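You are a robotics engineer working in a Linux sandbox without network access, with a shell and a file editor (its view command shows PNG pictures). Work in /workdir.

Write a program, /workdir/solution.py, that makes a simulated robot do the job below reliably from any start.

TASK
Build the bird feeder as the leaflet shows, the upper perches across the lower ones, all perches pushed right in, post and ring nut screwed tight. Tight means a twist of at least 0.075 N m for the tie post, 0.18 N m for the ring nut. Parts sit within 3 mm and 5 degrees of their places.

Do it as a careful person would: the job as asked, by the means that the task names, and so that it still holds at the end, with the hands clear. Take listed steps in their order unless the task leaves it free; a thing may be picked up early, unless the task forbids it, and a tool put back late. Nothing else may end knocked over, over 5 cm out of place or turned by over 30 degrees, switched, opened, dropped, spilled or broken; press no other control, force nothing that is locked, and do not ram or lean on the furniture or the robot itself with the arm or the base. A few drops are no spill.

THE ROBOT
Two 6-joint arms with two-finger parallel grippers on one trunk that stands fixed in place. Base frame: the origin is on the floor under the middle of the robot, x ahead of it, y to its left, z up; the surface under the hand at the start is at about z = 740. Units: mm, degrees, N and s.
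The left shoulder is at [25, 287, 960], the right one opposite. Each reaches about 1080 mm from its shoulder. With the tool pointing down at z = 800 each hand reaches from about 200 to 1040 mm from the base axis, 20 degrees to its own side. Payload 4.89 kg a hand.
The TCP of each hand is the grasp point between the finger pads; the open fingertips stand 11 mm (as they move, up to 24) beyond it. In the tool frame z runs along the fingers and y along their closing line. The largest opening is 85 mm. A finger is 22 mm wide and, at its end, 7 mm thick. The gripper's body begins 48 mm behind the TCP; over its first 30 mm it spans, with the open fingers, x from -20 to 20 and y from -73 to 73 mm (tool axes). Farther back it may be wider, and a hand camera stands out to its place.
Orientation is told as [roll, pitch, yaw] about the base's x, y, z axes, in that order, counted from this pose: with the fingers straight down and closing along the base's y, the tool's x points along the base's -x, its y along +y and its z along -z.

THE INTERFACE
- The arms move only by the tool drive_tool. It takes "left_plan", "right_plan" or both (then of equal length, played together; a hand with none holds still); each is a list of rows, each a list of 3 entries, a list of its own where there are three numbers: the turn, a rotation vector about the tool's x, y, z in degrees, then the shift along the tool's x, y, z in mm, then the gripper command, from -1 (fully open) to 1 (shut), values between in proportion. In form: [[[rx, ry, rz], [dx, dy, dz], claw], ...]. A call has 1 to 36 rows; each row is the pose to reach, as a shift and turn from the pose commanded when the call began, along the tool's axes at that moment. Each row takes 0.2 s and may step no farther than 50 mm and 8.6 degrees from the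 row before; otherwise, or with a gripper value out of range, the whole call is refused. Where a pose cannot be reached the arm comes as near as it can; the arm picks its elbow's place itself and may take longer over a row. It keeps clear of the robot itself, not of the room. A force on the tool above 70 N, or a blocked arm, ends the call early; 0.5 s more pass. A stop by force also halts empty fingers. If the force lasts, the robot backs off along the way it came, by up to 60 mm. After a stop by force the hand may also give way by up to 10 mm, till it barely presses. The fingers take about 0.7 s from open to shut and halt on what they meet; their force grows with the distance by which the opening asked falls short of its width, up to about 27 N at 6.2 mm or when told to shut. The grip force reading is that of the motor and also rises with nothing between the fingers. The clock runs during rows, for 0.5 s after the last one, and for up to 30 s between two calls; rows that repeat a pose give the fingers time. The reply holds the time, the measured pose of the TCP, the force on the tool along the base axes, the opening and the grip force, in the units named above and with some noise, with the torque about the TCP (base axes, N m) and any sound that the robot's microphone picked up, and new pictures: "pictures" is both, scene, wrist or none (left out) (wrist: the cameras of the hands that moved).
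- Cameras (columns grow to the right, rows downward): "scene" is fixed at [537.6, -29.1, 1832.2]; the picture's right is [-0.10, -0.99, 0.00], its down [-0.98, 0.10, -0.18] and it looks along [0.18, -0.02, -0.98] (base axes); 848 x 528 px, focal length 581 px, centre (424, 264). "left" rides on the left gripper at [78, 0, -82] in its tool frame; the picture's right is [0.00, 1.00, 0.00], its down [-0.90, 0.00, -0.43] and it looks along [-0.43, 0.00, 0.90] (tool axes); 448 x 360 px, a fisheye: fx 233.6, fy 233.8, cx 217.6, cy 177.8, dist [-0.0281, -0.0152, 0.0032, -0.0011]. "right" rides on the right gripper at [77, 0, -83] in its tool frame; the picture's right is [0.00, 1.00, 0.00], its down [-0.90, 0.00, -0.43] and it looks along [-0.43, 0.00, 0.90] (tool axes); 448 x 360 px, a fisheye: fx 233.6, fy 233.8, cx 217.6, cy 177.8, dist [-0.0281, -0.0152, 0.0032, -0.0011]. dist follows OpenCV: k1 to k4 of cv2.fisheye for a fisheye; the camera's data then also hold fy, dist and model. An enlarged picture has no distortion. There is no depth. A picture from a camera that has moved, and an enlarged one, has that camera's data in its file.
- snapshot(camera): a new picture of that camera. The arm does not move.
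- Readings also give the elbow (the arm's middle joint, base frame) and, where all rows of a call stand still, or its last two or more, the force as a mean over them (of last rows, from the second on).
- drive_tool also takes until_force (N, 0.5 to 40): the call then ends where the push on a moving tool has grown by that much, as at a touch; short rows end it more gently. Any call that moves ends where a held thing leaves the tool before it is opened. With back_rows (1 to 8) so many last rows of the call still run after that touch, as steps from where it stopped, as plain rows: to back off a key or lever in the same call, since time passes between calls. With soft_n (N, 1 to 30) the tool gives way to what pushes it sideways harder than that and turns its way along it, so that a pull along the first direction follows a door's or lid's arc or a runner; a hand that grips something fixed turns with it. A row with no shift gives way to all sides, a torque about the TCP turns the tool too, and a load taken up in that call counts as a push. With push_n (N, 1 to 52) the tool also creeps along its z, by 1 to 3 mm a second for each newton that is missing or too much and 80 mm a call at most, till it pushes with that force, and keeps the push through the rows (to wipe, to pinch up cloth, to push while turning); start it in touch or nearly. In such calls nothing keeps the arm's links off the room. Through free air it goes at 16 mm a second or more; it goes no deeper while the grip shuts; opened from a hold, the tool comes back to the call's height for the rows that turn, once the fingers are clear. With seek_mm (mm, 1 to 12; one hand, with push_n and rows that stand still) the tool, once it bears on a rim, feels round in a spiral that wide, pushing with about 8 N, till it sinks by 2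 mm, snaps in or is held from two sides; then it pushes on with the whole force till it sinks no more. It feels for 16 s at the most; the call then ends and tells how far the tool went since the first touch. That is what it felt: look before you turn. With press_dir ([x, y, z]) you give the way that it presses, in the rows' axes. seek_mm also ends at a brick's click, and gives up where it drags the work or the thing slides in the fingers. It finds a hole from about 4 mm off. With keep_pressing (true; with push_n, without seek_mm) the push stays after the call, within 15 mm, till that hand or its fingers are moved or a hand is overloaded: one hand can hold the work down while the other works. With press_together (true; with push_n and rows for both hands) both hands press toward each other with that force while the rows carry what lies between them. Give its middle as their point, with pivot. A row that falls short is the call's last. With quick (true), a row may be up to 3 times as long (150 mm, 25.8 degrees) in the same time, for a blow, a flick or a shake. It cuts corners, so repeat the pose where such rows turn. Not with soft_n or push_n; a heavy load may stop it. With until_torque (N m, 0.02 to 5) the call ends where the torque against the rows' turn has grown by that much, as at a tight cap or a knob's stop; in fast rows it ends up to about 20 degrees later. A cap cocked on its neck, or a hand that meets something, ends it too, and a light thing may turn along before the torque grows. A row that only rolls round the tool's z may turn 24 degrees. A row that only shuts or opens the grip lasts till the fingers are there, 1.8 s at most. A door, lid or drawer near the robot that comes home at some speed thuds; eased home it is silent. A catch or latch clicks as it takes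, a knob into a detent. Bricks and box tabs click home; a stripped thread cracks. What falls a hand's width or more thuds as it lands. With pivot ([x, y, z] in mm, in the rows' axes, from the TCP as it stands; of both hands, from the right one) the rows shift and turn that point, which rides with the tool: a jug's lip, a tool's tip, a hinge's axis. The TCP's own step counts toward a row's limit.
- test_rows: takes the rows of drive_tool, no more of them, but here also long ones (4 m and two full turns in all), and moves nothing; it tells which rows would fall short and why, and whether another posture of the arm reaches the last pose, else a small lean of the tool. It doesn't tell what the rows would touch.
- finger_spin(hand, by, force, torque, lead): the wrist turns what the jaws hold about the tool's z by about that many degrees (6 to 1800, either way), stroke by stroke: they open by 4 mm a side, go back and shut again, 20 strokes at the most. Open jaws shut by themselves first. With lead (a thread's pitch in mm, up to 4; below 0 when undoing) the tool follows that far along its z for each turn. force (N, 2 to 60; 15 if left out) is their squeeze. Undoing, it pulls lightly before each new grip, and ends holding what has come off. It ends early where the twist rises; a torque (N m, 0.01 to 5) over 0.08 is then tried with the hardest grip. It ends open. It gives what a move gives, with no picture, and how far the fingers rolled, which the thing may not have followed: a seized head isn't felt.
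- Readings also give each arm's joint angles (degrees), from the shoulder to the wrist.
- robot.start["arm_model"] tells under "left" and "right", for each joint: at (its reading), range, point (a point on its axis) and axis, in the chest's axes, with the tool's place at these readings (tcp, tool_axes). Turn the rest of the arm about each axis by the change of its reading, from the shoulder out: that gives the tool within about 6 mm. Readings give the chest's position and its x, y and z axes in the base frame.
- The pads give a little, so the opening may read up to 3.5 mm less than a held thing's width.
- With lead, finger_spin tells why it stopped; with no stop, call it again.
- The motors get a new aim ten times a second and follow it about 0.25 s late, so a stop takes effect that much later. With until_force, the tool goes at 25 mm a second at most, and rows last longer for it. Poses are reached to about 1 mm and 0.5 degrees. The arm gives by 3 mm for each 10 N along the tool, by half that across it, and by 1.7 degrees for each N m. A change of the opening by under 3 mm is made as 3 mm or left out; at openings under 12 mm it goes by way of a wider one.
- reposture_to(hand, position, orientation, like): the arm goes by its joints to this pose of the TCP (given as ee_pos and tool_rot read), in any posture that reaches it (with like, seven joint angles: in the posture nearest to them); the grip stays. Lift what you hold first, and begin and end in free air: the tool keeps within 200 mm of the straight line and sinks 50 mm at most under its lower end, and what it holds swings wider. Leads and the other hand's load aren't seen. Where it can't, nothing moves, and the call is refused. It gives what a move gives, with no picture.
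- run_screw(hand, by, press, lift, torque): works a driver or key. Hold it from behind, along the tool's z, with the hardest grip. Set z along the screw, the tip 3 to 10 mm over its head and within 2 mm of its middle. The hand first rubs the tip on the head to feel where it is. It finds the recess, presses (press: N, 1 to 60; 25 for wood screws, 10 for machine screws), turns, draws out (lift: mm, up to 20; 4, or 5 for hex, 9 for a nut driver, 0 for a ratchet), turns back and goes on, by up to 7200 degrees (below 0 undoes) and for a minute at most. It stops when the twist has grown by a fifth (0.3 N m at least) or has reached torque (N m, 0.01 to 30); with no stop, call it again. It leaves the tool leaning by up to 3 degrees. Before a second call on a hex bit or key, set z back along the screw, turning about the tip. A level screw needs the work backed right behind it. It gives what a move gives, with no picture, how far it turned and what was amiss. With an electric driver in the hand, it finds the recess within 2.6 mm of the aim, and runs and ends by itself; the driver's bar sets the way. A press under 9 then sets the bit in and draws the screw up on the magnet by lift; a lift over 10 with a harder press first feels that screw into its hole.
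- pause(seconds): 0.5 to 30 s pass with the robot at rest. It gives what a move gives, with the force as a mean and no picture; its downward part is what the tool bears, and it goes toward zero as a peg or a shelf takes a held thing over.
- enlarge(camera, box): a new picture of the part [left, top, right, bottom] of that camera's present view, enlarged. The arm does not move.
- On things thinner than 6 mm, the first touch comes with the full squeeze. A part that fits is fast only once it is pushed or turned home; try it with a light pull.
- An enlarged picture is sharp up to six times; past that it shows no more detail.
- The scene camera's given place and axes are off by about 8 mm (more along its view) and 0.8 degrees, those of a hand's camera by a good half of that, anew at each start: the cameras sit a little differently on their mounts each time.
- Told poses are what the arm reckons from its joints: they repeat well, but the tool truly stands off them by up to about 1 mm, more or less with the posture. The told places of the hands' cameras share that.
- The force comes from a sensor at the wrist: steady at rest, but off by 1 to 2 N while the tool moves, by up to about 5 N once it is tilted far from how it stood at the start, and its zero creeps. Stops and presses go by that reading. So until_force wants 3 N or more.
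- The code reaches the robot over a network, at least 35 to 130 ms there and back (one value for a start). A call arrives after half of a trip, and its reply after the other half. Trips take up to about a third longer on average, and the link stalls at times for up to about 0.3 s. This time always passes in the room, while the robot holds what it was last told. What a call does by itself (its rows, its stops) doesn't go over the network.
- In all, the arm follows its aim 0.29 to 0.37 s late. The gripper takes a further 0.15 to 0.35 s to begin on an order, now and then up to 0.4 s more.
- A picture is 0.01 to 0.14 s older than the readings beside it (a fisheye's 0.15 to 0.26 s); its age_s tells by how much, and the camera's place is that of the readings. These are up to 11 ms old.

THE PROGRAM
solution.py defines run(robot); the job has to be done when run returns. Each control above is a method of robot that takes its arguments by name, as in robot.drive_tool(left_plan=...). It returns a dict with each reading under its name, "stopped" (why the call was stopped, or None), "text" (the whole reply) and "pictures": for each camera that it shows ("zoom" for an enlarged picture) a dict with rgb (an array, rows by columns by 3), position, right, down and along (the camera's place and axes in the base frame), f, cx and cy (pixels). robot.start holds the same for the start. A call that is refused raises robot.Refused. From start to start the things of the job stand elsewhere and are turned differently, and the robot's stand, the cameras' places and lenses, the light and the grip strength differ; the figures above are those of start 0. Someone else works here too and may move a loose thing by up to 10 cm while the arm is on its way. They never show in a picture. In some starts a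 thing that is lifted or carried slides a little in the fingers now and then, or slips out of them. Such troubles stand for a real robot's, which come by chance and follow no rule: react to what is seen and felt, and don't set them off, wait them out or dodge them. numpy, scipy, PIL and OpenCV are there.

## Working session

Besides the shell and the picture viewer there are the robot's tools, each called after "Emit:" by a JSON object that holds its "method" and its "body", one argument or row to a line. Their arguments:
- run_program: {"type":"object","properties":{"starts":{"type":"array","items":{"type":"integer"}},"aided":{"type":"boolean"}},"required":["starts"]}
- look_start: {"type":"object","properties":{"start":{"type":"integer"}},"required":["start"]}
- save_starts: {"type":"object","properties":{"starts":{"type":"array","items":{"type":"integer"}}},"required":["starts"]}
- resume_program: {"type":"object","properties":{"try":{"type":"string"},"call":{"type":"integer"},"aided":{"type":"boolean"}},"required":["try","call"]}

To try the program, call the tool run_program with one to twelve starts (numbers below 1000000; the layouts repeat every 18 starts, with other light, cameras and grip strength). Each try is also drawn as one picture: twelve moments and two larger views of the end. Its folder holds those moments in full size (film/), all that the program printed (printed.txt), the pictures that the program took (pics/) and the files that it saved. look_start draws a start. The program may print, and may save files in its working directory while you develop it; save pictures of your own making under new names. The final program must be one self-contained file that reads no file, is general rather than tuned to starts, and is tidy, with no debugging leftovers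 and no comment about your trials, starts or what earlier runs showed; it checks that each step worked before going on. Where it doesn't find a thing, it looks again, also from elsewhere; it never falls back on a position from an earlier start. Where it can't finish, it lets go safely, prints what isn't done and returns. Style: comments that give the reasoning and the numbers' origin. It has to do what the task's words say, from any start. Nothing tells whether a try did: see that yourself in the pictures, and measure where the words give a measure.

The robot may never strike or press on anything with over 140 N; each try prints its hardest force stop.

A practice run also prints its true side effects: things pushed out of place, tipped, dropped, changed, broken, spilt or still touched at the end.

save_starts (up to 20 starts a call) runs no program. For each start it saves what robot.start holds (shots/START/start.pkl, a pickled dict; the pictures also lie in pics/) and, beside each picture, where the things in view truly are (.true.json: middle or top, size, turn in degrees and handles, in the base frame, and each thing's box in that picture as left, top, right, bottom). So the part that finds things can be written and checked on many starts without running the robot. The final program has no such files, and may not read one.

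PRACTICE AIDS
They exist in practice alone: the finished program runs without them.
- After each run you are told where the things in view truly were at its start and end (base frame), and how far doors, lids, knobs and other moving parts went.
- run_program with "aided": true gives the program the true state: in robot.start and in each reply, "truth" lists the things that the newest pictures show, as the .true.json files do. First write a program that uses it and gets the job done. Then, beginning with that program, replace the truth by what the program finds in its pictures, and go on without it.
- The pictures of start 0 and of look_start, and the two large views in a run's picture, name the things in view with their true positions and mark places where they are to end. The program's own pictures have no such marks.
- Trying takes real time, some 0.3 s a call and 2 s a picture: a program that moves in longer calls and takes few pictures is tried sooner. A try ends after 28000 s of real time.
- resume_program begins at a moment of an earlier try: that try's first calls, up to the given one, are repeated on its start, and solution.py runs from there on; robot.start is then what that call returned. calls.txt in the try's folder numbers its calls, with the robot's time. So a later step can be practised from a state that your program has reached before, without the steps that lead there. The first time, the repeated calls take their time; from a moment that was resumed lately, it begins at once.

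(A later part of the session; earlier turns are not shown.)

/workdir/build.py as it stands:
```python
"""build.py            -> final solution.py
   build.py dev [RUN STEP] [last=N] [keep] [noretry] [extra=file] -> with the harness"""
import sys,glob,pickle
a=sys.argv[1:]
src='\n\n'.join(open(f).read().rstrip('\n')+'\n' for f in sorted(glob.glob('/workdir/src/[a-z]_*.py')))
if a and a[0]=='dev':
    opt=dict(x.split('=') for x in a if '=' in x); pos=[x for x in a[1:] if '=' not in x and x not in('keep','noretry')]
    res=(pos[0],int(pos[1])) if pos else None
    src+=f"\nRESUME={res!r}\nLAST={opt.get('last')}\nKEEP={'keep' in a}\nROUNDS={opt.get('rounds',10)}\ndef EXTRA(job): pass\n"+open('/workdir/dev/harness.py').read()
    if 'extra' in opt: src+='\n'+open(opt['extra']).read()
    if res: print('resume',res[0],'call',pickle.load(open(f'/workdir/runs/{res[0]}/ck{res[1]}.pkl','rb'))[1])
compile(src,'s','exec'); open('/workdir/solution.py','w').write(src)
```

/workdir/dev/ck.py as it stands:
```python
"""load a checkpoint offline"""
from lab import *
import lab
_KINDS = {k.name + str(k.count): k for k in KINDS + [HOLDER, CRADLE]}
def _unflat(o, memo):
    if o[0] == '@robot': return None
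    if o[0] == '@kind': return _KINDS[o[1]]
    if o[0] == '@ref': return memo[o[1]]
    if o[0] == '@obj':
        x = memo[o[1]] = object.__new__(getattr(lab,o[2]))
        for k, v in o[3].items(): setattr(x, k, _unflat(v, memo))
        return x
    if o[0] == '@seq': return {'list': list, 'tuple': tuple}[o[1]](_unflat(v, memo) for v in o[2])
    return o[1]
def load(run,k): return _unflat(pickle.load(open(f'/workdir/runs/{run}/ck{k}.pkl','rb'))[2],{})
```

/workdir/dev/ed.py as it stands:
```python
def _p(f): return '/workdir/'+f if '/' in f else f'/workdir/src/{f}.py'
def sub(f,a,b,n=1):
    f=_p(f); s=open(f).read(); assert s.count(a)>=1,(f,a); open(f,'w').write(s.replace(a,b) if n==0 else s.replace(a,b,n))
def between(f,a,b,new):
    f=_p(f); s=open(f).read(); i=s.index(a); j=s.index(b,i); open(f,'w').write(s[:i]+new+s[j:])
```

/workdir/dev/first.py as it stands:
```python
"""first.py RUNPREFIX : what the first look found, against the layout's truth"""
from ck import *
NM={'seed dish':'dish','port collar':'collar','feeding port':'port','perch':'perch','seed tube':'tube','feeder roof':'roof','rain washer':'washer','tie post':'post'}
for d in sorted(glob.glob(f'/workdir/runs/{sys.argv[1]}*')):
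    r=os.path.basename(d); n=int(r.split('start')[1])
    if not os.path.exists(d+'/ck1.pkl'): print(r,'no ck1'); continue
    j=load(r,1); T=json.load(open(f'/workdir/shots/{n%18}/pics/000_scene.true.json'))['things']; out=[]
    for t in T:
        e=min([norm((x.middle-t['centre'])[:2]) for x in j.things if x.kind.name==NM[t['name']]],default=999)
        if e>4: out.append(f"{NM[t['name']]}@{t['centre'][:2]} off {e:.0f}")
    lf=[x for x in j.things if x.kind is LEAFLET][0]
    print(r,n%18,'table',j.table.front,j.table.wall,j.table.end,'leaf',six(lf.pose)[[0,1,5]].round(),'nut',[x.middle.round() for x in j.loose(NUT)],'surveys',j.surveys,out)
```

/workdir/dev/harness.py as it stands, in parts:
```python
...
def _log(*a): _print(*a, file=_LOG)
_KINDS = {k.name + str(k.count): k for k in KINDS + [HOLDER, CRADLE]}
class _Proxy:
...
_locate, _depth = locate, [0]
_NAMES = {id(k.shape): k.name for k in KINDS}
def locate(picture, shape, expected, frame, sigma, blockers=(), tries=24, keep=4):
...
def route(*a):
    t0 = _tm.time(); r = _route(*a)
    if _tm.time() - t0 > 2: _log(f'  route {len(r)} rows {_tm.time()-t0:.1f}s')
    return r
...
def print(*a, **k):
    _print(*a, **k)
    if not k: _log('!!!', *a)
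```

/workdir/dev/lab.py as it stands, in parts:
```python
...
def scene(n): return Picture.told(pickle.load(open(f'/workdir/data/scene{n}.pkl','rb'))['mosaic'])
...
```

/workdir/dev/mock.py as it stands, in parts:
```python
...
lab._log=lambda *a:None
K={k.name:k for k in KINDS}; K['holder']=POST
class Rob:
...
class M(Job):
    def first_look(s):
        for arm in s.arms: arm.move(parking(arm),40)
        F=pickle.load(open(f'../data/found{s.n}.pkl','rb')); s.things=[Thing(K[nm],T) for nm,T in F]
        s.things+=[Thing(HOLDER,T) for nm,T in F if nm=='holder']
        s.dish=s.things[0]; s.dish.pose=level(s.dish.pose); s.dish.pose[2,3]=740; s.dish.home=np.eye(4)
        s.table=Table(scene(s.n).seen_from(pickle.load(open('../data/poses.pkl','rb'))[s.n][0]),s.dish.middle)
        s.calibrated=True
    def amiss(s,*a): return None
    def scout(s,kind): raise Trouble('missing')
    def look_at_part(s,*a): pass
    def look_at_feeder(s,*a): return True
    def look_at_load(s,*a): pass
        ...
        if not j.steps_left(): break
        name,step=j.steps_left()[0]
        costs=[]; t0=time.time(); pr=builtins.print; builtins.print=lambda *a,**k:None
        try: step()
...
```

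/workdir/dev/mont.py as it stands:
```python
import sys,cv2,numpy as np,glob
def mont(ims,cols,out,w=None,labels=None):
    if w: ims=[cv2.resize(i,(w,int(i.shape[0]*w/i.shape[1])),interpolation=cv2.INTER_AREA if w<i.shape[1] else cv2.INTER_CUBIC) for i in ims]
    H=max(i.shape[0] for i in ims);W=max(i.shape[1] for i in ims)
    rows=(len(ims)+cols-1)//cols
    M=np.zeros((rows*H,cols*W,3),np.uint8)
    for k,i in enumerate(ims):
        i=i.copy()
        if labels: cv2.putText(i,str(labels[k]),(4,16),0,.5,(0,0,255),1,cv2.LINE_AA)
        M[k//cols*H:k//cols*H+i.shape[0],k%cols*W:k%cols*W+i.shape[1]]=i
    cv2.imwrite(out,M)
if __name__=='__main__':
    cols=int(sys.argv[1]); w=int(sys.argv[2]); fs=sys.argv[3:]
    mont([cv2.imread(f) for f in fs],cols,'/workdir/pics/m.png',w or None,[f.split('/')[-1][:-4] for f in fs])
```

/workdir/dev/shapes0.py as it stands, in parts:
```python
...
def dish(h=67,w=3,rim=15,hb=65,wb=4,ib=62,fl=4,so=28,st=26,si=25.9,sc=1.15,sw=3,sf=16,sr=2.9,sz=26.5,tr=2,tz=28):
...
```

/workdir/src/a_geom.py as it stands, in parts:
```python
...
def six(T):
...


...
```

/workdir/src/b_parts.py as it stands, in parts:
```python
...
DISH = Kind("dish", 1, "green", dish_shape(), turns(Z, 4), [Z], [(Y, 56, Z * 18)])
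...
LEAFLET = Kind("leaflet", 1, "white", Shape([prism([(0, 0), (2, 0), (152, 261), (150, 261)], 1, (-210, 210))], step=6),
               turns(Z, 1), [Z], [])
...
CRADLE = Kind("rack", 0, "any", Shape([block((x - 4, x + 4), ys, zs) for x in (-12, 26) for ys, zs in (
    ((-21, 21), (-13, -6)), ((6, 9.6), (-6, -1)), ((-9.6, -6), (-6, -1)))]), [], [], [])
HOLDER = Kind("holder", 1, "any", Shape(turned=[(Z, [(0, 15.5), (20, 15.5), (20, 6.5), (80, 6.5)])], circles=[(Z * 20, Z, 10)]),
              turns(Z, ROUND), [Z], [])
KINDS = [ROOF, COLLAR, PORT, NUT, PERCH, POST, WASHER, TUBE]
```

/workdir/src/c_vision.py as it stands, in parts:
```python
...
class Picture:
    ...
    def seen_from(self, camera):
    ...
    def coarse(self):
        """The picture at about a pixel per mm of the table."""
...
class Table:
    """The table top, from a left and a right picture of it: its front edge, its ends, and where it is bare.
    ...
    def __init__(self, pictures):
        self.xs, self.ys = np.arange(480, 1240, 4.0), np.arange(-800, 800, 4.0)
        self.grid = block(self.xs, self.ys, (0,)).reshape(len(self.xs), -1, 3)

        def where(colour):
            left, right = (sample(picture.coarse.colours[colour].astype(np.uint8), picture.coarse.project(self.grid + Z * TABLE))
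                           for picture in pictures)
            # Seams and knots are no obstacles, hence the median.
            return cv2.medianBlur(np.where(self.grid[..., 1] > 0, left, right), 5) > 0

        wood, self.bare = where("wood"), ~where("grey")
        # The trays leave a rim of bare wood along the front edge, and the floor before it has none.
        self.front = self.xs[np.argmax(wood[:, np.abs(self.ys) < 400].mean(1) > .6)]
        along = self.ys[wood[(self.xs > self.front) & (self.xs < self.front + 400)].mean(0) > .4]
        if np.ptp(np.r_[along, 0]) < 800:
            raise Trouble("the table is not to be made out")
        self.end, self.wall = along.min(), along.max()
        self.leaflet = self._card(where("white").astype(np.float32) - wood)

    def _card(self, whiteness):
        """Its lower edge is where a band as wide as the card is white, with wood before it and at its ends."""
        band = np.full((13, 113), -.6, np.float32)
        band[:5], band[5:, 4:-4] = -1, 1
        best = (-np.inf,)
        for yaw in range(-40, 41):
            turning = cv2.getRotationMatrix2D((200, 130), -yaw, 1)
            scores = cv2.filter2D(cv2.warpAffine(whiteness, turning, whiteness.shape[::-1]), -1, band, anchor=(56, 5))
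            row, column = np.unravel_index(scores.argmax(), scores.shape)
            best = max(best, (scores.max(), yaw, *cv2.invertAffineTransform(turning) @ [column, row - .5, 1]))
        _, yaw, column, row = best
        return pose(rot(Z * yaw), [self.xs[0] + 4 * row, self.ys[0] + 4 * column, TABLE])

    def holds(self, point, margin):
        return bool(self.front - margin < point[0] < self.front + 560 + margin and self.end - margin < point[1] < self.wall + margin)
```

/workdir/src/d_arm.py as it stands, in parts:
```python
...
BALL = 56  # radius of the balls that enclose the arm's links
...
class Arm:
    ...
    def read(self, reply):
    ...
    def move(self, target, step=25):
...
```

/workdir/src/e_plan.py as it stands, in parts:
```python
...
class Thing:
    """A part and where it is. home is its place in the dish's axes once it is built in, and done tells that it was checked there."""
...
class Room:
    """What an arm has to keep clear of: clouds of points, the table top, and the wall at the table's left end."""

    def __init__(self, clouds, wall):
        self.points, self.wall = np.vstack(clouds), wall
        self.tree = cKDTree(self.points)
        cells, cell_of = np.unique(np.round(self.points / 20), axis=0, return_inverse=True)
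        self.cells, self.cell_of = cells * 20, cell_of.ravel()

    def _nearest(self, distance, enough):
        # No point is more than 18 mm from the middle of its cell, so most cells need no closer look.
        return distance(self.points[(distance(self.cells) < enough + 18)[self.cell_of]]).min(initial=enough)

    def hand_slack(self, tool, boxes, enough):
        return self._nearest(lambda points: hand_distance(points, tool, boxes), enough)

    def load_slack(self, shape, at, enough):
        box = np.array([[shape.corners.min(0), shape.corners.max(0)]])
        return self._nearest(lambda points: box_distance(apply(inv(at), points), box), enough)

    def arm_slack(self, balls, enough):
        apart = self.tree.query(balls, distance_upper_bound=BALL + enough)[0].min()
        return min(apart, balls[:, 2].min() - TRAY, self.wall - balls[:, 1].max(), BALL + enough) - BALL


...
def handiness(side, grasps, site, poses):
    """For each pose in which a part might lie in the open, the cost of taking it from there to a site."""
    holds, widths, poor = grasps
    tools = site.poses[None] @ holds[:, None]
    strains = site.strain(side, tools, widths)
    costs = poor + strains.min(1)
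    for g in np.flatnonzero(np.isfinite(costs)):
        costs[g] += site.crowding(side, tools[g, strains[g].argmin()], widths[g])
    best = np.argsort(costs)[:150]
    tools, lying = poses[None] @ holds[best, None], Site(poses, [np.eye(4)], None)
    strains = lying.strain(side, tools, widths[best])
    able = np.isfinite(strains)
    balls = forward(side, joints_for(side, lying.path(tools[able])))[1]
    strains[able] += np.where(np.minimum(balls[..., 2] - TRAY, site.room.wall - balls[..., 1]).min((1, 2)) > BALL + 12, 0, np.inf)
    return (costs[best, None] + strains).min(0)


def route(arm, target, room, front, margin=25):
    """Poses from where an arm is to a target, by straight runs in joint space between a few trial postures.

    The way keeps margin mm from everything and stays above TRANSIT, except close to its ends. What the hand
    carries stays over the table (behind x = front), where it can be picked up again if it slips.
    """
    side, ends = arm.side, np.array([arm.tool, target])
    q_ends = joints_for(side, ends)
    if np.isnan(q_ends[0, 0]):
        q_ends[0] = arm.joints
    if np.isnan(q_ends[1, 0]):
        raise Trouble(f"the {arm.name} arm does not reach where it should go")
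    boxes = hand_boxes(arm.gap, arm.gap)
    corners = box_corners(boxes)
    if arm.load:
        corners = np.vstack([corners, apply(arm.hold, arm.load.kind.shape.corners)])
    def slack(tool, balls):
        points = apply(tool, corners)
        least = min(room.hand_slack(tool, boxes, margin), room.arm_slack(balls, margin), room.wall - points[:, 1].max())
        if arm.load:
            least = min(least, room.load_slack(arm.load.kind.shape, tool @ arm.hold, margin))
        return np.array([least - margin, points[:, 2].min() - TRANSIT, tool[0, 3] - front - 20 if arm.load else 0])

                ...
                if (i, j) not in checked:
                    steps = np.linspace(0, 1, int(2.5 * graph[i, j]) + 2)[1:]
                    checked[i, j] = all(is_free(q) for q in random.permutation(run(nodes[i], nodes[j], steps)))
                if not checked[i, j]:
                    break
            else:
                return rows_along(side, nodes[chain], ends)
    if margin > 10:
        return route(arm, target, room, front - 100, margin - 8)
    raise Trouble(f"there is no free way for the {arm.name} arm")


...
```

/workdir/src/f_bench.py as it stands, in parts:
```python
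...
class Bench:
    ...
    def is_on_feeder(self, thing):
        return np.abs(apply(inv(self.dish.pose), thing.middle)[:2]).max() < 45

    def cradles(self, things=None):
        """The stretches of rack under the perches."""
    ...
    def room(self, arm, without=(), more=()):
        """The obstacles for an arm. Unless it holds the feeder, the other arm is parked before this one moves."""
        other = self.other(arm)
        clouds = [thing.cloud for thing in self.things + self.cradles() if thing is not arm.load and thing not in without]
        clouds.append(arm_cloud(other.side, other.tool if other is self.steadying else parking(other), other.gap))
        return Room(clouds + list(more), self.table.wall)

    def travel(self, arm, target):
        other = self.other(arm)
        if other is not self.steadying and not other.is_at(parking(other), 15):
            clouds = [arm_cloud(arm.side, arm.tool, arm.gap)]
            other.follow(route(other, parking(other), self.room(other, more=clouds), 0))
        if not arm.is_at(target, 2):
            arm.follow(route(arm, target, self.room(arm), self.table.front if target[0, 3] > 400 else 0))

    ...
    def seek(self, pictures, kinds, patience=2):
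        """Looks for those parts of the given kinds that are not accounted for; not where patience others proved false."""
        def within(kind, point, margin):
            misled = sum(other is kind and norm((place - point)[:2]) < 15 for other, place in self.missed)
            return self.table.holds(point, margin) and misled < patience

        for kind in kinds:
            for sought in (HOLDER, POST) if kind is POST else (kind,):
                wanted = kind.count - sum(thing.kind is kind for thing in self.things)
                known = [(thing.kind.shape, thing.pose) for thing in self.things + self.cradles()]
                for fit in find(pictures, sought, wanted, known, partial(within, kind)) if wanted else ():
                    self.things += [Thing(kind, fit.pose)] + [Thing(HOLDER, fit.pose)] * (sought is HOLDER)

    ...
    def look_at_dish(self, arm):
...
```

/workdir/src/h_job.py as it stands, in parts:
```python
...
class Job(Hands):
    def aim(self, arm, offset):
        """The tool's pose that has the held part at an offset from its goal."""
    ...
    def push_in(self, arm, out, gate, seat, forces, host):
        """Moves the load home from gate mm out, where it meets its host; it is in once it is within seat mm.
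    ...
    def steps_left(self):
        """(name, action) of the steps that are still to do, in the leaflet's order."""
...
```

```bash
cd /workdir; (cd dev; python3 first.py 026); W=230 ./lg 026_start100 0 0 | grep -v recognised | head -40; grep -h "===" runs/026*/log.txt; W=150 ./lg 026_start57 0 0 | grep recognised | awk '{print $2,$3}' | tr '\n' ';'
```

```text
=== 0 first look call 0 sim 0s real
 #1 3s l 9 p[747.7 238.7 1149.2] r[0. -8. -0.] F[-0.6 -0.7 0.1] g85.3
 #17 7s r 10 p[748.5 -239.3 1148.3] r[-0. -8. -0.] F[-0.2 0.2 0.4] g85.3
 #33 15s r 16 p[351.4 -401. 977.5] r[0. -1. 0.] F[0.2 -0.1 0.5] g85.3
 #34 19s l 18 p[833.7 -34.9 892.9] r[0. -20. -100.] F[0.4 -0.2 1.5] g85.3
 #35 fit feeder 0.49 n1168 at [818.6 -130.6 753.9] moved [-0.4 -5.9 -0.1 0. -0.2 0.5] vs truth [0.6 -0.6 -0.1]
 #36 22s l 9 p[761.2 -118.8 909.2] r[21. 14. -95.] F[0.4 -0.6 -0.5] g85.3
 #37 fit feeder 0.52 n1103 at [818.4 -130.5 752.8] moved [-0.1 0. -1.2 -0. -0.1 -0.2] vs truth [0.4 -0.5 -1.2]
 #38 27s l 18 p[727.7 -125.9 891.8] r[0. -20. -0.] F[-0.4 -0.9 0.4] g85.3
 #39 fit feeder 0.50 n1160 at [819.1 -127.2 753.8] moved [0.6 3.4 1. 0.2 0.3 0.1] vs truth [1.1 2.8 -0.2]
 #40 31s l 15 p[751.6 -201.5 885.4] r[-21. -19. 82.] F[-0.3 -0.6 0. ] g85.3
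 #41 fit feeder 0.50 n1103 at [816. -126.5 753.3] moved [-3.1 0.6 -0.5 -0.2 0.2 0. ] vs truth [-2. 3.5 -0.7]
 #42 34s l 10 p[819. -120.5 920.5] r[-0. 15. 100.] F[0.3 -0.5 0.7] g85.3
 #43 fit feeder 0.50 n1021 at [815.3 -126.9 752.7] moved [-0.8 -0.4 -0.6 0.1 0.1 -0.1] vs truth [-2.7 3.1 -1.3]
 #44 43s l 36 p[339.5 346.6 1505.9] r[-32. -35. 60.] F[0.3 -1.8 1.7] g85.3
 #45 47s l 24 p[188.8 302.8 1146.5] r[-0. -12. -9.] F[-0.3 -0.4 0.5] g85.3 left hand out of reach, approached as far as the arm can: row 15 (row 15: the arm would meet the robot's body; short by 17.0 mm and 1.0 degrees)
!!! first look: the left arm was stopped on its way (fell short)
 #46 48s r pause {'seconds': 0.5} p[351.2 -400.7 977.7] r[0. -1. 0.] F[0. 0. 0.4] g85.3
 #47 49s r pause {'seconds': 0.5} p[351.2 -400.7 977.7] r[0. -1. 0.] F[0.2 -0.1 0.4] g85.3
 #48 56s l 28 p[798.2 239.9 1148.9] r[-0. -8. 0.] F[-0.1 -0.1 0.4] g85.3
 #64 64s l 36 p[196.9 258.9 1189. ] r[-27. -0. -8.] F[1.3 -0.5 1.7] g85.3 left hand out of reach, approached as far as the arm can: row 24 (row 24: the arm would meet the robot's body; short by 5.0 mm and 1.0 degrees)
!!! first look: the left arm was stopped on its way (fell short)
 #65 65s r pause {'seconds': 0.5} p[351.4 -400.8 977.7] r[0. -1. 0.] F[0.2 0.1 0.6] g85.3
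 #66 66s r pause {'seconds': 0.5} p[351.4 -400.8 977.7] r[0. -1. 0.] F[0. -0.1 0.8] g85.3
 #67 74s l 36 p[682.1 272.4 1396.8] r[-4. -28. -9.] F[0.2 -1.3 1.4] g85.3
 #68 77s l 9 p[797.1 238.8 1148.3] r[-0. -8. 0.] F[0. -0.3 0.9] g85.3
 #84 85s l 36 p[197.4 260.3 1189.7] r[-27. 0. -8.] F[1. 0. 1.8] g85.3 left hand out of reach, approached as far as the arm can: row 24 (row 24: the arm would meet the robot's body; short by 6.0 mm and 2.0 degrees)
!!! first look: the left arm was stopped on its way (fell short)
 #85 86s r pause {'seconds': 0.5} p[351.4 -400.8 977.7] r[0. -1. 0.] F[0.7 -0.3 0.4] g85.3
 #86 87s r pause {'seconds': 0.5} p[351.4 -400.8 977.7] r[0. -1. 0.] F[0.7 -0.5 0.4] g85.3
 #87 93s l 26 p[798.3 237.6 1150.7] r[0. -8. -0.] F[-0.7 -0.2 0.7] g85.3
 #103 101s l 22 p[349.6 397.8 979.8] r[-0. -0. 0.] F[0.2 0. 0.6] g85.3
 #104 105s r 18 p[799.8 -239.6 1145.8] r[-0. -8. -0.] F[0. 0.1 0. ] g85.3
 #120 113s r 18 p[350.7 -400. 977.7] r[0. -0. 0.] F[0.3 -0.5 0.4] g85.3
 #121 122s l 36 p[723.3 97.6 1230.2] r[8. -22. -95.] F[1.2 -0.3 1.4] g85.3
 #122 126s l 15 p[832.9 -33.4 892.1] r[0. -20. -100.] F[0.4 -0.5 1.4] g85.3
 #123 fit feeder 0.48 n1168 at [817.5 -128.2 753.5] moved [-1.3 -3.8 -0.5 0.1 -0. 0.2] vs truth [-0.5 1.8 -0.5]
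 #124 129s l 9 p[760. -118.6 909.4] r[21. 14. -95.] F[-0.1 -0.1 0.1] g85.3
 #125 fit feeder 0.52 n1105 at [816.8 -128.7 753.3] moved [-0.7 -0.5 -0.3 -0.1 0. 0. ] vs truth [-1.2 1.3 -0.7]
 #126 134s l 19 p[781. -70.5 906.3] r[-20. 0. -0.] F[0.6 -0.4 0.8] g85.3
=== 0 first look call 0 sim 0s real 0s
=== 1 dish call 176 sim 192s real 290s
=== 2 post call 188 sim 249s real 341s
=== 0 first look call 0 sim 0s real 0s
=== 1 dish call 88 sim 79s real 195s
=== 2 post call 101 sim 148s real 261s
=== 0 first look call 0 sim 0s real 0s
=== 1 dish call 88 sim 81s real 150s
=== 2 post call 101 sim 136s real 204s
dish 0.70;holder 0.52;roof 0.74;collar 0.62;collar 0.66;port 0.63;port 0.69;port 0.69;port 0.80;ring nut;perch 0.60;perch 0.60;perch 0.61;perch 0.59;holder 0.51;washer 0.51;tube 0.64;tube 0.37;tube 0.36;tube 0.41;tube 0.46;tube 0.55;tube 0.42;tube 0.41;Traceback (most recent call last):
  File "/workdir/dev/first.py", line 7, in <module>
    j=load(r,1); T=json.load(open(f'/workdir/shots/{n%18}/pics/000_scene.true.json'))['things']; out=[]
  File "/workdir/dev/ck.py", line 15, in load
    def load(run,k): return _unflat(pickle.load(open(f'/workdir/runs/{run}/ck{k}.pkl','rb'))[2],{})
                            ~~~~~~~^^^^^^^^^^^^^^^^^^^^^^^^^^^^^^^^^^^^^^^^^^^^^^^^^^^^^^^^^^^^^^^^
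  File "/workdir/dev/ck.py", line 11, in _unflat
    for k, v in o[3].items(): setattr(x, k, _unflat(v, memo))
                                            ~~~~~~~^^^^^^^^^
  File "/workdir/dev/ck.py", line 13, in _unflat
    if o[0] == '@seq': return {'list': list, 'tuple': tuple}[o[1]](_unflat(v, memo) for v in o[2])
                              ~~~~~~~~~~~~~~~~~~~~~~~~~~~~~~~~~~~~^^^^^^^^^^^^^^^^^^^^^^^^^^^^^^^^
  File "/workdir/dev/ck.py", line 13, in <genexpr>
    if o[0] == '@seq': return {'list': list, 'tuple': tuple}[o[1]](_unflat(v, memo) for v in o[2])
                                                                   ~~~~~~~^^^^^^^^^
  File "/workdir/dev/ck.py", line 11, in _unflat
    for k, v in o[3].items(): setattr(x, k, _unflat(v, memo))
                                            ~~~~~~~^^^^^^^^^
  File "/workdir/dev/ck.py", line 7, in _unflat
    if o[0] == '@kind': return _KINDS[o[1]]
                               ~~~~~~^^^^^^
KeyError: 'dish1'
```

```bash
cd /workdir; cat > /tmp/e4.py <<'E'
exec(open('dev/ed.py').read())
C,D,E,F,G,H='c_vision','d_arm','e_plan','f_bench','g_hands','h_job'
sub(C,'''    def holds(self, point, margin):
        return bool(self.front''','''    def off_wall(self, points):
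        """How far points are from the wall, which ends about level with the table's front edge."""
        return np.maximum(self.wall - points[..., 1], self.front - 40 - points[..., 0])

    def holds(self, point, margin):
        return bool(self.front''')
sub(E,'''clouds of points, the table top, and the wall at the table's left end."""

    def __init__(self, clouds, wall):
        self.points, self.wall = np.vstack(clouds), wall''','''clouds of points, the table top, and the wall beside it."""

    def __init__(self, clouds, table):
        self.points, self.table = np.vstack(clouds), table''')
sub(E,"self.wall - balls[:, 1].max(), BALL","self.table.off_wall(balls).min(), BALL")
sub(E,"site.room.wall - balls[..., 1])","site.room.table.off_wall(balls))")
sub(E,"room.wall - points[:, 1].max())","room.table.off_wall(points).min())")
sub(E,"def route(arm, target, room, front, margin=25):","def route(arm, target, room, margin=25):")
sub(E,'''    carries stays over the table (behind x = front), where it can be picked up again if it slips.
    """
    side, ends = arm.side, np.array([arm.tool, target])
''','''    carries stays over the table, where it can be picked up again if it slips; an empty hand stays off the trunk.
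    """
    side, ends = arm.side, np.array([arm.tool, target])
    nearest = room.table.front + 20 - 12 * (25 - margin) if arm.load else 320
''')
sub(E,"tool[0, 3] - front - 20 if arm.load else 0])","tool[0, 3] - nearest])")
sub(E,"route(arm, target, room, front - 100, margin - 8)","route(arm, target, room, margin - 8)")
sub(F,"list(more), self.table.wall)","list(more), self.table)")
sub(F,"self.room(other, more=clouds), 0))","self.room(other, more=clouds)))")
sub(F,"self.room(arm), self.table.front if target[0, 3] > 400 else 0))","self.room(arm)))")
sub('dev/ck.py',"KINDS + [HOLDER, CRADLE]","KINDS + [DISH, LEAFLET, HOLDER, CRADLE]")
sub('dev/harness.py',"KINDS + [HOLDER, CRADLE]","KINDS + [DISH, LEAFLET, HOLDER, CRADLE]")
sub('dev/harness.py',"for k in KINDS}","for k in KINDS + [DISH, HOLDER]}")
E
python3 /tmp/e4.py; cd dev; python3 first.py 026; grep -n "dish_place\|def travel" -A8 ../src/f_bench.py | head -14
```

```text
026_start100 10 table 628.0 536.0 -700.0 leaf [1018.  -24.    1.] nut [array([ 720., -496.,  757.])] surveys 3 []
026_start135 9 table 680.0 636.0 -640.0 leaf [1112.  -68.   -2.] nut [array([ 778., -357.,  758.])] surveys 2 ['tube@[745.0, 318.0] off 6']
026_start57 3 table 624.0 680.0 -596.0 leaf [1022.   77.   -9.] nut [array([ 660., -277.,  761.])] surveys 2 ['port@[686.0, 369.0] off 4']
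78:    def travel(self, arm, target):
79-        other = self.other(arm)
80-        if other is not self.steadying and not other.is_at(parking(other), 15):
81-            clouds = [arm_cloud(arm.side, arm.tool, arm.gap)]
82-            other.follow(route(other, parking(other), self.room(other, more=clouds)))
83-        if not arm.is_at(target, 2):
84-            arm.follow(route(arm, target, self.room(arm)))
85-
86-    # -- looking over the table
```

```bash
cd /workdir; for r in runs/0[12]*/log.txt; do grep -B4 "slipped out" $r | grep -v "plan\|fit " | sed -E 's/ +/ /g; s/\[ /[/g' | cut -c1-210 | sed "s|^|$(echo $r | cut -d/ -f2 | sed s/start//) |"; done | tail -32
```

```text
016_0  #268 692s l 1 p[871.8 352.9 800.4] r[0. -30. 66.] F[-3.5 -0.9 -0.1] g56.0
016_0  #269 694s l 9 p[871.5 353.3 845.4] r[0. -30. 66.] F[-3.9 -0.5 -1.4] g56.0
016_0  #270 696s l 19 p[849.1 211.2 925.5] r[0. -29. 46.] F[-3.5 0.2 -0.4] g4.5 stopped in row 6 (left hand): the held thing left the tool
016_0 !!! collar 2: the collar slipped out of the left hand
019_37  #499 1233s l 29 p[350.4 400.5 981.8] r[0. 0. 0.] F[-0.1 1.8 0.4] g67.2
019_37  #500 1241s r 36 p[909.2 -98.2 893.8] r[-18. -18. 34.] F[0.3 -0.2 -1.4] g23.2
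019_37  #501 1243s r 7 p[911.7 -140.3 824.4] r[-0. -16. 0.] F[0.3 -0.7 -0.9] g0.0 stopped in row 7 (right hand): the held thing left the tool
019_37 !!! ring nut: the ring nut slipped out of the right hand
021_57  #923 1985s r 2 p[692.3 -304.4 830.2] r[1. 34. -43.] F[-1.2 -1.4 -0.3] g35.3
021_57  #924 1989s r 15 {'until_force': 5} p[666.3 -279.7 776.8] r[0. 33. -44.] F[-1.4 -1.1 -0.1] g35.3
021_57  #925 1990s r 1 p[666.3 -279.6 777. ] r[0. 33. -44.] F[-1.4 -0.7 0.3] g23.2
021_57  #926 1992s r 9 p[666.3 -279.6 821.6] r[0. 33. -44.] F[-1.7 -1.2 -0.6] g0.0 stopped in row 9 (right hand): the held thing left the tool
021_57 !!! ring nut: the ring nut slipped out of the right hand
021_63  #422 1124s l 2 p[817.2 189.8 842.3] r[0. -0. -0.] F[0.4 0.3 -0.2] g39.2
021_63  #423 1128s l 16 {'until_force': 5} p[817.2 189.9 777.8] r[0. -0. 0.] F[0.5 0.3 0.5] g38.7
021_63  #424 1130s l 1 p[817.2 189.9 777.7] r[0. -0. 0.] F[0.1 0.5 0.5] g27.5
021_63  #425 1132s l 9 p[816.8 190. 823. ] r[0. -0. 0.] F[0.6 0.3 -0.5] g0.0 stopped in row 9 (left hand): the held thing left the tool
021_63 !!! port 4: the port slipped out of the left hand
```

```bash
cd /workdir; cat > /tmp/e5.py <<'E'
exec(open('dev/ed.py').read())
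C,D,E,F,G,H='c_vision','d_arm','e_plan','f_bench','g_hands','h_job'
sub(F,'''                known = [(thing.kind.shape, thing.pose) for thing in self.things + self.cradles()]
''','''                # A small part may have fallen into the dish, and differs from it in colour.
                known = [(thing.kind.shape, thing.pose) for thing in self.things + self.cradles()
                         if thing is not self.dish or kind.colour in ("green", "any")]
''')
sub(F,"thing.middle)[:2]).max() < 45","thing.middle)[:2]).max() < 64")
M='dev/mock.py'
sub(M,"K={k.name:k for k in KINDS}","K={k.name:k for k in KINDS+[DISH,LEAFLET]}")
sub(M,"s.table=Table(scene(s.n).seen_from(pickle.load(open('../data/poses.pkl','rb'))[s.n][0]),s.dish.middle)",
"s.table=Table([scene(s.n).seen_from(pickle.load(open('../data/poses.pkl','rb'))[s.n][0])]*2)\n        s.things=[t for t in s.things if t.kind is not LEAFLET]+[Thing(LEAFLET,s.table.leaflet)]; print(s.table.front,s.table.wall,six(s.table.leaflet)[[0,1,5]].round(),end=' ')")
sub(M,"def look_at_feeder(s,*a): return True","def look_at_feeder(s,*a): pass\n    def look_at_dish(s,*a): pass")
sub(M,"        name,step=j.steps_left()[0]\n","        if j.steps_left()[0][0]!=globals().get('name'): j.laid=[]\n        name,step=j.steps_left()[0]\n")
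sub(M,"pr=builtins.print; builtins.print=lambda *a,**k:None","pr=builtins.print")
E
python3 /tmp/e5.py; cd dev; export OMP_NUM_THREADS=1 OPENBLAS_NUM_THREADS=1; (python3 mock.py 0 1 2 3 4 5 6 7 8 > /tmp/m1.txt 2>&1 &) ; timeout 570 python3 mock.py 9 10 11 12 13 14 15 16 17 > /tmp/m2.txt 2>&1; cat /tmp/m1.txt /tmp/m2.txt
```

```text
576.0 628.0 [1017.  -33.   11.] 0 [664. -72.] disL2/2@0 post: the post does not go home calls 35 rows 336 out 0 5s
616.0 680.0 [1032.   51.   -2.] 1 [700.  16.] disL2/2@0 post: the post does not go home calls 35 rows 327 out 0 2s
576.0 628.0 [985.  89.  -2.] 2 [704. -20.] disR2/2@0 post: the post does not go home calls 37 rows 348 out 0 2s
572.0 672.0 [1021.   78.   -8.] 3 [700.  -8.] disL2/2@0 post: the post does not go home calls 35 rows 331 out 0 2s
572.0 688.0 [978.  76.   0.] 4 [688.   8.] disL2/2@0 post: the post does not go home calls 35 rows 327 out 0 2s
576.0 628.0 [987.  63.   6.] 5 [776. -36.] disR2/2@0 post: the post does not go home calls 37 rows 348 out 0 2s
624.0 532.0 [1070.  -50.  -11.] 6 [ 708. -116.] disR2/2@0 post: the post does not go home calls 37 rows 364 out 0 13s
628.0 584.0 [1066.  -10.   -2.] 7 [ 752. -112.] disR2/2@0 post: the post does not go home calls 37 rows 345 out 0 2s
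676.0 624.0 [1107.  -76.   -2.] 9 [760. -32.] disL2/2@0 post: the post does not go home calls 35 rows 352 out 0 4s
620.0 504.0 [1022.  -20.    1.] 10 [ 704. -148.] disR2/2@0 post: the post does not go home calls 37 rows 354 out 0 2s
628.0 632.0 [1037.  -14.   10.] 11 [780. -44.] disL2/2@15 post: the post does not go home calls 35 rows 333 out 0 2s
568.0 724.0 [978. 117.  -2.] 12 [652.  64.] disL2/2@0 post: the post does not go home calls 35 rows 328 out 0 2s
576.0 632.0 [1010.    4.    2.] 13 [720. -44.] disL2/2@0 post: the post does not go home calls 35 rows 331 out 0 2s
676.0 732.0 [1093.  201.   -2.] 14 [736.  36.] disL2/2@0 post: the post does not go home calls 35 rows 331 out 0 2s
576.0 684.0 [1007.   53.    8.] 15 [696.   0.] disL2/2@0 post: the post does not go home calls 35 rows 330 out 0 3s
576.0 680.0 [988. -41.   3.] 16 [688.   8.] disL2/2@0 post: the post does not go home calls 35 rows 330 out 0 3s
576.0 524.0 [1077.  288.  -35.] 17 [ 660. -140.] disR2/2@0 post: the post does not go home calls 39 rows 370 out 0 12s
```

```bash
cd /workdir; cat > /tmp/e6.py <<'E'
exec(open('dev/ed.py').read())
C,D,E,F,G,H='c_vision','d_arm','e_plan','f_bench','g_hands','h_job'
sub(C,'''self._card(where("white").astype(np.float32) - wood)''','''self._card((where("white") & (self.ys > self.end) & (self.ys < self.wall)).astype(np.float32) - wood)''')
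M='dev/mock.py'
sub(M,"    def amiss(s,*a): return None\n","    def amiss(s,*a): return None\n    def push_in(s,arm,*a): arm.move(s.aim(arm,Z*0))\n")
E
python3 /tmp/e6.py; cd dev; export OMP_NUM_THREADS=1 OPENBLAS_NUM_THREADS=1; (python3 mock.py 0 1 2 3 4 5 6 7 8 > /tmp/m1.txt 2>&1 &) ; timeout 570 python3 mock.py 17 9 10 11 12 13 14 15 16 > /tmp/m2.txt 2>&1; cat /tmp/m1.txt /tmp/m2.txt
```

```text
576.0 628.0 [1017.  -33.   11.] 0 [664. -72.] disL2/2@0 posR2/8@45>45 colL3/0@45>45 porL4/1@15>15 porL10/3@15>15 perR7/4@16>15 perR7/4@16>15 tubL3/0@45>45 colL2/0@45>45 porL8/3@30>60 porL6/1@15>15 perR7/3@16>15 perR7/3@16>15 tubL2/0@45>45 rooR4/0@4>15 wasR11/4@1>0 rinR9/8@19>75 calls 290 rows 2824 out 0 51s
616.0 680.0 [1032.   51.   -2.] 1 [700.  16.] disL2/2@0 posR2/6@46>45 colL2/1@45>45 porL5/1@29>30 porL5/2@15>15 perR7/3@16>15 perR7/4@16>15 tubL2/0@45>45 colL3/1@30>30 porL4/1@16>15 porL9/6@1>0 porL4/1@15>15 perR7/3@16>15 perR9/4@1>60 tubL2/0@45>45 rooR4/0@20>30 wasR11/4@1>0 rinR8/8@32>60 calls 313 rows 2906 out 0 40s
576.0 628.0 [985.  89.  -2.] 2 [704. -20.] disR2/2@0 posR2/6@45>45 colL3/0@45>45 porL4/1@15>15 porL5/1@15>15 perR7/3@15>15 perR7/4@15>15 tubL2/0@45>45 colL2/0@45>45 porL4/1@15>15 porL4/1@15>15 perR7/3@15>15 perR7/3@15>15 tubL2/0@45>45 rooR3/0@1>0 wasR11/4@0>0 rinR3/8@1>0 calls 292 rows 2773 out 0 36s
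572.0 672.0 [1021.   78.   -8.] 3 [700.  -8.] disL2/2@0 posR2/6@46>45 colL2/1@33>45 porL5/1@31>30 porL5/1@15>15 perR7/3@16>15 perR7/3@15>15 tubL2/0@45>45 colL2/0@46>45 porL5/1@15>15 porL35/33@51>30 porL23/15@30>60 porL6/2@30>60 perR7/3@16>15 perR7/3@15>15 tube 2: no tube can be taken calls 262 rows 2648 out 0 40s
572.0 688.0 [978.  76.   0.] 4 [688.   8.] disL2/2@0 posR2/6@46>45 colL2/1@26>45 porL5/1@30>30 porL10/7@0>0 porL5/2@15>15 perR7/3@16>15 perR7/3@16>15 tubL2/0@45>45 colL3/0@45>45 porL8/5@0>0 porL4/1@15>15 porL8/5@15>15 porL4/1@15>15 perR7/3@16>15 perR9/4@1>60 tubL2/0@45>45 rooR3/0@1>0 wasR11/4@1>0 rinR9/8@15>75 calls 331 rows 3119 out 0 61s
576.0 628.0 [987.  63.   6.] 5 [776. -36.] disR2/2@0 posR2/6@46>45 colL2/1@45>45 porL5/1@15>15 porL6/2@15>15 perR7/4@18>15 perR7/3@18>15 tubL2/0@45>45 colL2/0@45>45 porL4/1@15>15 porL5/1@30>30 perR7/3@18>15 perR7/3@18>15 tubL2/0@30>30 rooR3/0@0>0 wasR11/4@1>0 rinR9/8@16>75 calls 304 rows 3050 out 0 45s
624.0 532.0 [1070.  -50.  -11.] 6 [ 708. -116.] disR2/2@0 posR6/9@45>45(12s) colL3/0@33>45 porL4/1@15>15 porL5/1@15>15 perR7/5@16>15 perR7/5@16>15 tubL2/0@45>45 colL4/0@30>30 porL5/1@15>15 porL6/1@15>15 perR7/3@16>15 perR7/3@16>15 tubL2/0@45>45 rooR4/0@15>15 wasR11/4@1>0 rinR8/8@30>60 calls 295 rows 2932 out 1 52s
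628.0 584.0 [1066.  -10.   -2.] 7 [ 752. -112.] disR2/2@0 posR2/6@46>45 colL3/0@45>45 porL4/1@15>15 porL8/2@15>15 perR7/3@15>15 perR7/3@15>15 tubL2/0@45>45 colL2/0@45>45 porL4/1@16>15 porL8/1@15>15 perR7/3@15>15 perR7/3@14>15 tubL2/0@45>45 rooR4/0@35>30 wasR11/4@1>0 rinR9/8@31>60 calls 294 rows 2889 out 0 45s
572.0 580.0 [986.  -8.   0.] 8 [672. -64.] disR2/2@0 posR5/9@44>45 colL3/0@45>45 porL4/1@15>15 porL5/1@15>15 perR7/5@16>15 perR7/5@15>15 tubL2/0@45>45 colL2/0@33>45 porL4/1@15>15 porL7/5@0>0 porL4/1@15>15 perR7/3@15>15 perR7/3@15>15 tubL2/0@45>45 rooR4/0@8>15 wasR11/4@1>0 rinR8/8@49>60 calls 315 rows 3148 out 0 58s
576.0 524.0 [1077.  288.  -35.] 17 [ 660. -140.] disR2/2@0 posR5/9@45>45 colL2/1@45>45 porL5/2@14>15 porL9/2@15>15 perR7/3@15>15 perR38/5@0>0 tubL2/0@45>45 colL4/0@30>30 porL4/1@16>15 porR39/33@35>15 porL35/33@15>15 porL35/33@15>15 porL35/33@15>15 porL35/33@15>15 porL36/33@45>45 porR11/7@45>45 porL4/1@15>15 perR9/4@0>60 perR9/4@0>60 tubL2/0@45>45 rooR4/0@5>15 wasR11/4@0>0 rinR7/8@22>60 calls 375 rows 3882 out 0 107s
676.0 624.0 [1107.  -76.   -2.] 9 [760. -32.] disL2/2@0 posR2/7@46>45 colL3/0@33>45 porL5/1@15>15 porL12/9@15>15 porL5/2@15>15 perR7/5@15>15 perR7/5@15>15 tubL2/0@45>45 colL2/0@45>45 porL13/5@15>15 porL4/1@15>15 porL13/9@54>45 porL4/1@15>15 perR7/3@15>15 perR7/3@15>15 tubL2/0@36>30 rooR4/0@15>15 wasR11/4@1>0 rinR9/8@14>75 calls 321 rows 3232 out 0 56s
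620.0 504.0 [1022.  -20.    1.] 10 [ 704. -148.] disR2/2@0 posR2/7@45>45 colL2/1@46>45 porL4/1@15>15 porL6/2@15>15 perR7/3@16>15 perR7/3@16>15 tubL2/0@45>45 colL2/0@45>45 porL5/2@30>30 porL15/13@0>0 porL5/1@60>30 perR7/3@15>15 perR7/3@16>15 tube 2: missing calls 253 rows 2612 out 0 31s
628.0 632.0 [1037.  -14.   10.] 11 [780. -44.] disL2/2@15 posR2/6@46>45 colL3/0@33>45 porL5/1@15>15 porL5/1@15>15 perR7/3@15>15 perR7/3@16>15 tubL2/0@42>45 colL2/0@33>45 porL4/1@16>15 porL8/6@0>0 porL4/1@15>15 perR7/3@16>15 perR7/3@16>15 tubL2/0@45>45 rooR4/0@29>30 wasR11/4@1>0 rinR8/8@31>60 calls 299 rows 2931 out 0 43s
568.0 724.0 [978. 117.  -2.] 12 [652.  64.] disL2/2@0 posR2/6@45>45 colL3/0@45>45 porL5/1@15>15 porL5/1@15>15 perR7/3@15>15 perR7/3@15>15 tubL2/0@45>45 colL3/0@45>45 porL4/1@15>15 porL9/6@0>0 porL10/6@0>0 porL4/1@15>15 perR7/3@16>15 perR7/3@16>15 tubL2/0@45>45 rooR3/0@0>0 wasR11/4@0>0 rinR8/8@30>60 calls 323 rows 3020 out 0 52s
576.0 632.0 [1010.    4.    2.] 13 [720. -44.] disL2/2@0 posR2/6@46>45 colL3/0@34>45 porL5/1@30>30 porL9/2@15>15 perR7/3@16>15 perR7/4@16>15 tubL2/0@45>45 colL2/0@45>45 porL5/1@30>30 porL8/5@0>0 porL4/1@15>15 perR7/3@19>15 perR7/3@19>15 tubL2/0@45>45 rooR3/0@4>0 wasR11/4@0>0 rinR8/8@15>75 calls 300 rows 2927 out 0 45s
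676.0 732.0 [1093.  201.   -2.] 14 [736.  36.] disL2/2@0 posR2/6@46>45 colL3/0@45>45 porL5/1@30>30 porL5/1@30>30 perR7/3@15>15 perR7/3@16>15 tubL2/0@41>45 colL3/0@45>45 porL4/1@15>15 porL37/34@38>60 porL12/6@30>60 porL5/1@15>15 perR7/3@16>15 perR7/3@15>15 tubL2/0@45>45 rooR5/0@31>30 wasR11/4@1>0 rinR9/8@19>75 calls 313 rows 3040 out 0 45s
576.0 684.0 [1007.   53.    8.] 15 [696.  -0.] disL2/2@0 posR2/8@46>45 colL2/0@26>45 porL5/1@15>15 porL5/1@15>15 perR7/5@15>15 perR7/5@16>15 tubL2/0@45>45 colL2/0@45>45 porL4/1@15>15 porL7/5@0>0 porL4/1@15>15 perR7/3@15>15 perR7/3@15>15 tubL2/0@27>45 rooR4/0@24>30 wasR11/4@1>0 rinR8/8@32>60 calls 317 rows 3080 out 0 46s
576.0 680.0 [988. -41.   3.] 16 [688.   8.] disL2/2@0 posR2/7@45>45 colL4/1@45>45 porL5/1@15>15 porL5/1@15>15 perR7/3@19>15 perR7/4@19>15 tubL2/0@45>45 colL2/0@45>45 porL9/1@30>30 porL11/5@26>15 porL4/1@15>15 perR7/3@19>15 perR7/3@19>15 tubL2/0@45>45 rooR3/0@4>0 wasR11/4@1>0 rinR8/8@30>60 calls 315 rows 2942 out 0 51s
```

```bash
cd /workdir/dev; grep -n "def scene" -A8 lab.py | head -12; cat > l1.py <<'E'
from lab import *
P=pickle.load(open('../data/poses.pkl','rb')); ims=[]
for n in (17,10,4):
    p=scene(n).seen_from(P[n][0]); c=p.coarse.colours
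    m=np.dstack([c['white']*255,c['grey']*255,c['wood']*255]).astype(np.uint8)
    ims+=[p.coarse.rgb[:,:,::-1].copy(),m]
mont(ims,2,'/workdir/pics/m.png',700)
E
python3 l1.py
```

```text
62:def scene(n): return Picture.told(pickle.load(open(f'/workdir/data/scene{n}.pkl','rb'))['mosaic'])
63-def runpic(run,stem):
64-    d=json.load(open(f'/workdir/runs/{run}/pics/{stem}.json')); rgb=cv2.imread(f'/workdir/runs/{run}/pics/{stem}.png')[:,:,::-1].copy()
65-    return d,rgb
66-def runmosaic(run,k=0):
67-    st=sorted(f[:-5] for f in os.listdir(f'/workdir/runs/{run}/pics') if f.endswith('zoom.json'))
68-    sc=[s for s in st if json.load(open(f'/workdir/runs/{run}/pics/{s}.json'))['position'][2]>1300][16*k:16*k+16]
69-    t=[runpic(run,s) for s in sc]
70-    return Picture.told({**t[0][0],'rgb':np.vstack([np.hstack([x[1] for x in t[4*j:4*j+4]]) for j in range(4)])})
```

View /workdir/pics/m.png

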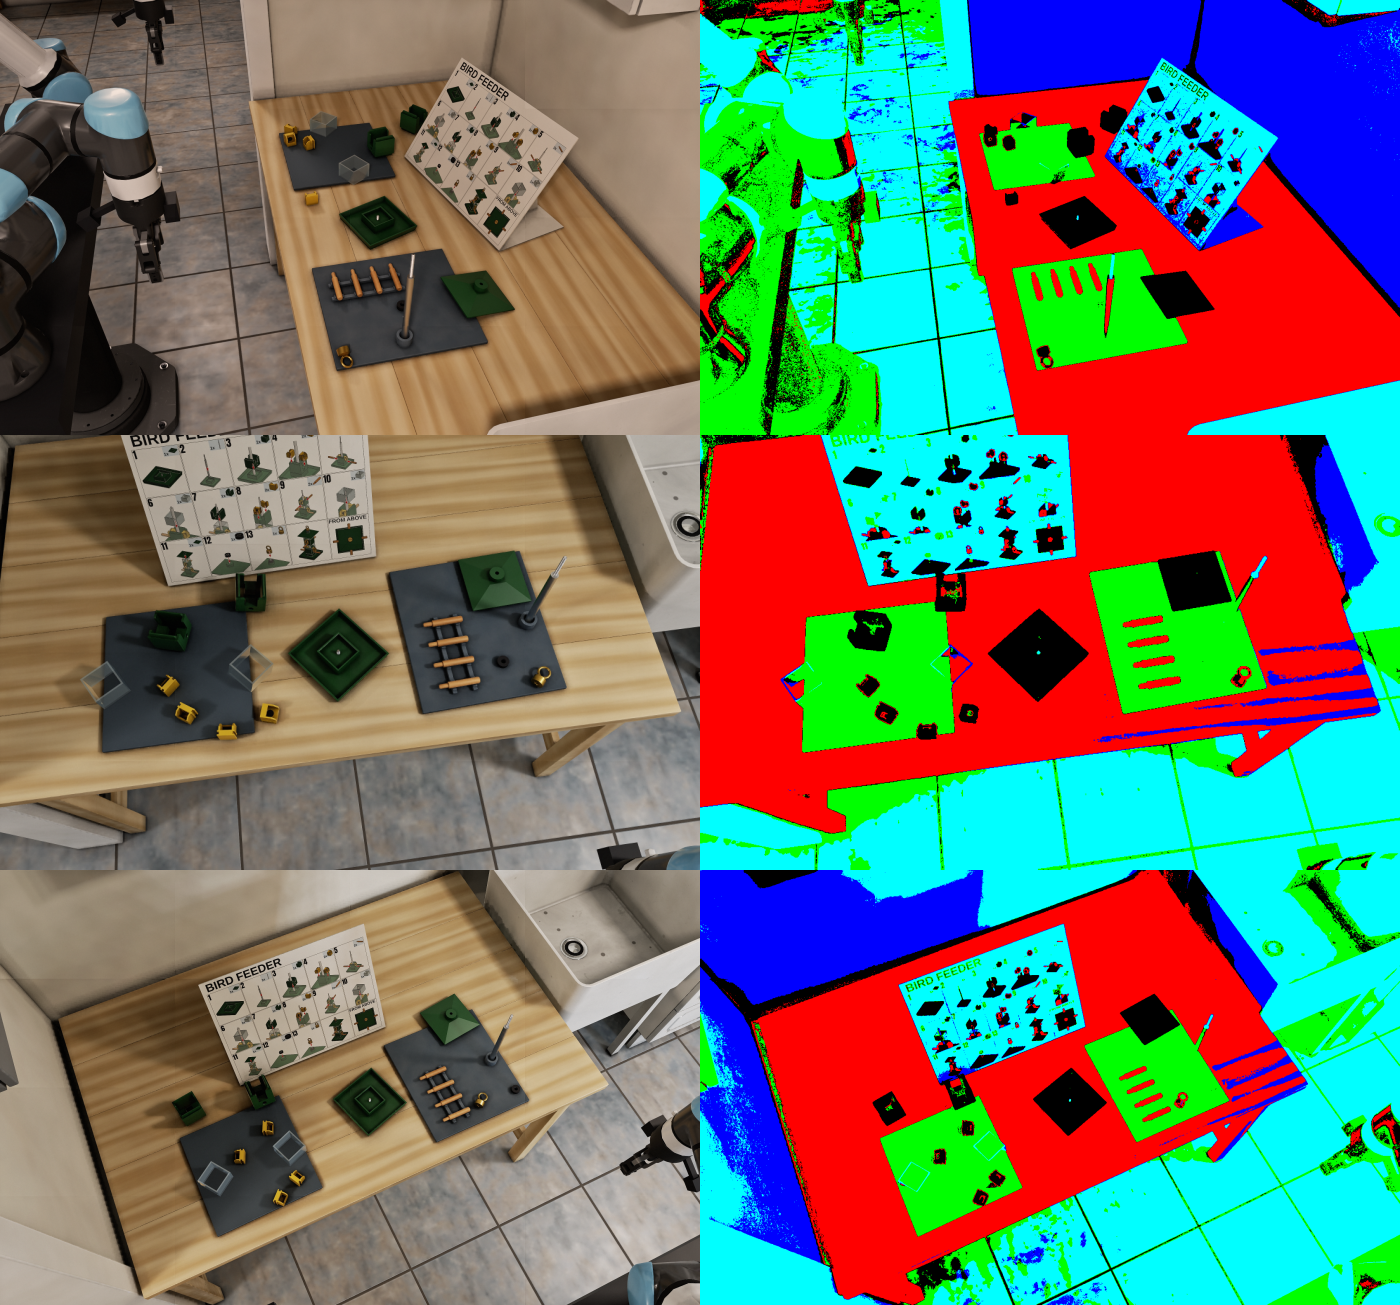

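```bash
cd /workdir; python3 - <<'E'
exec(open('dev/ed.py').read())
sub('c_vision',"for yaw in range(-40, 41):","for yaw in range(-25, 26):  # it faces the robot")
E
python3 build.py dev && rm -rf dev/src_027 && cp -r src dev/src_027
```

```text
(no output)
```

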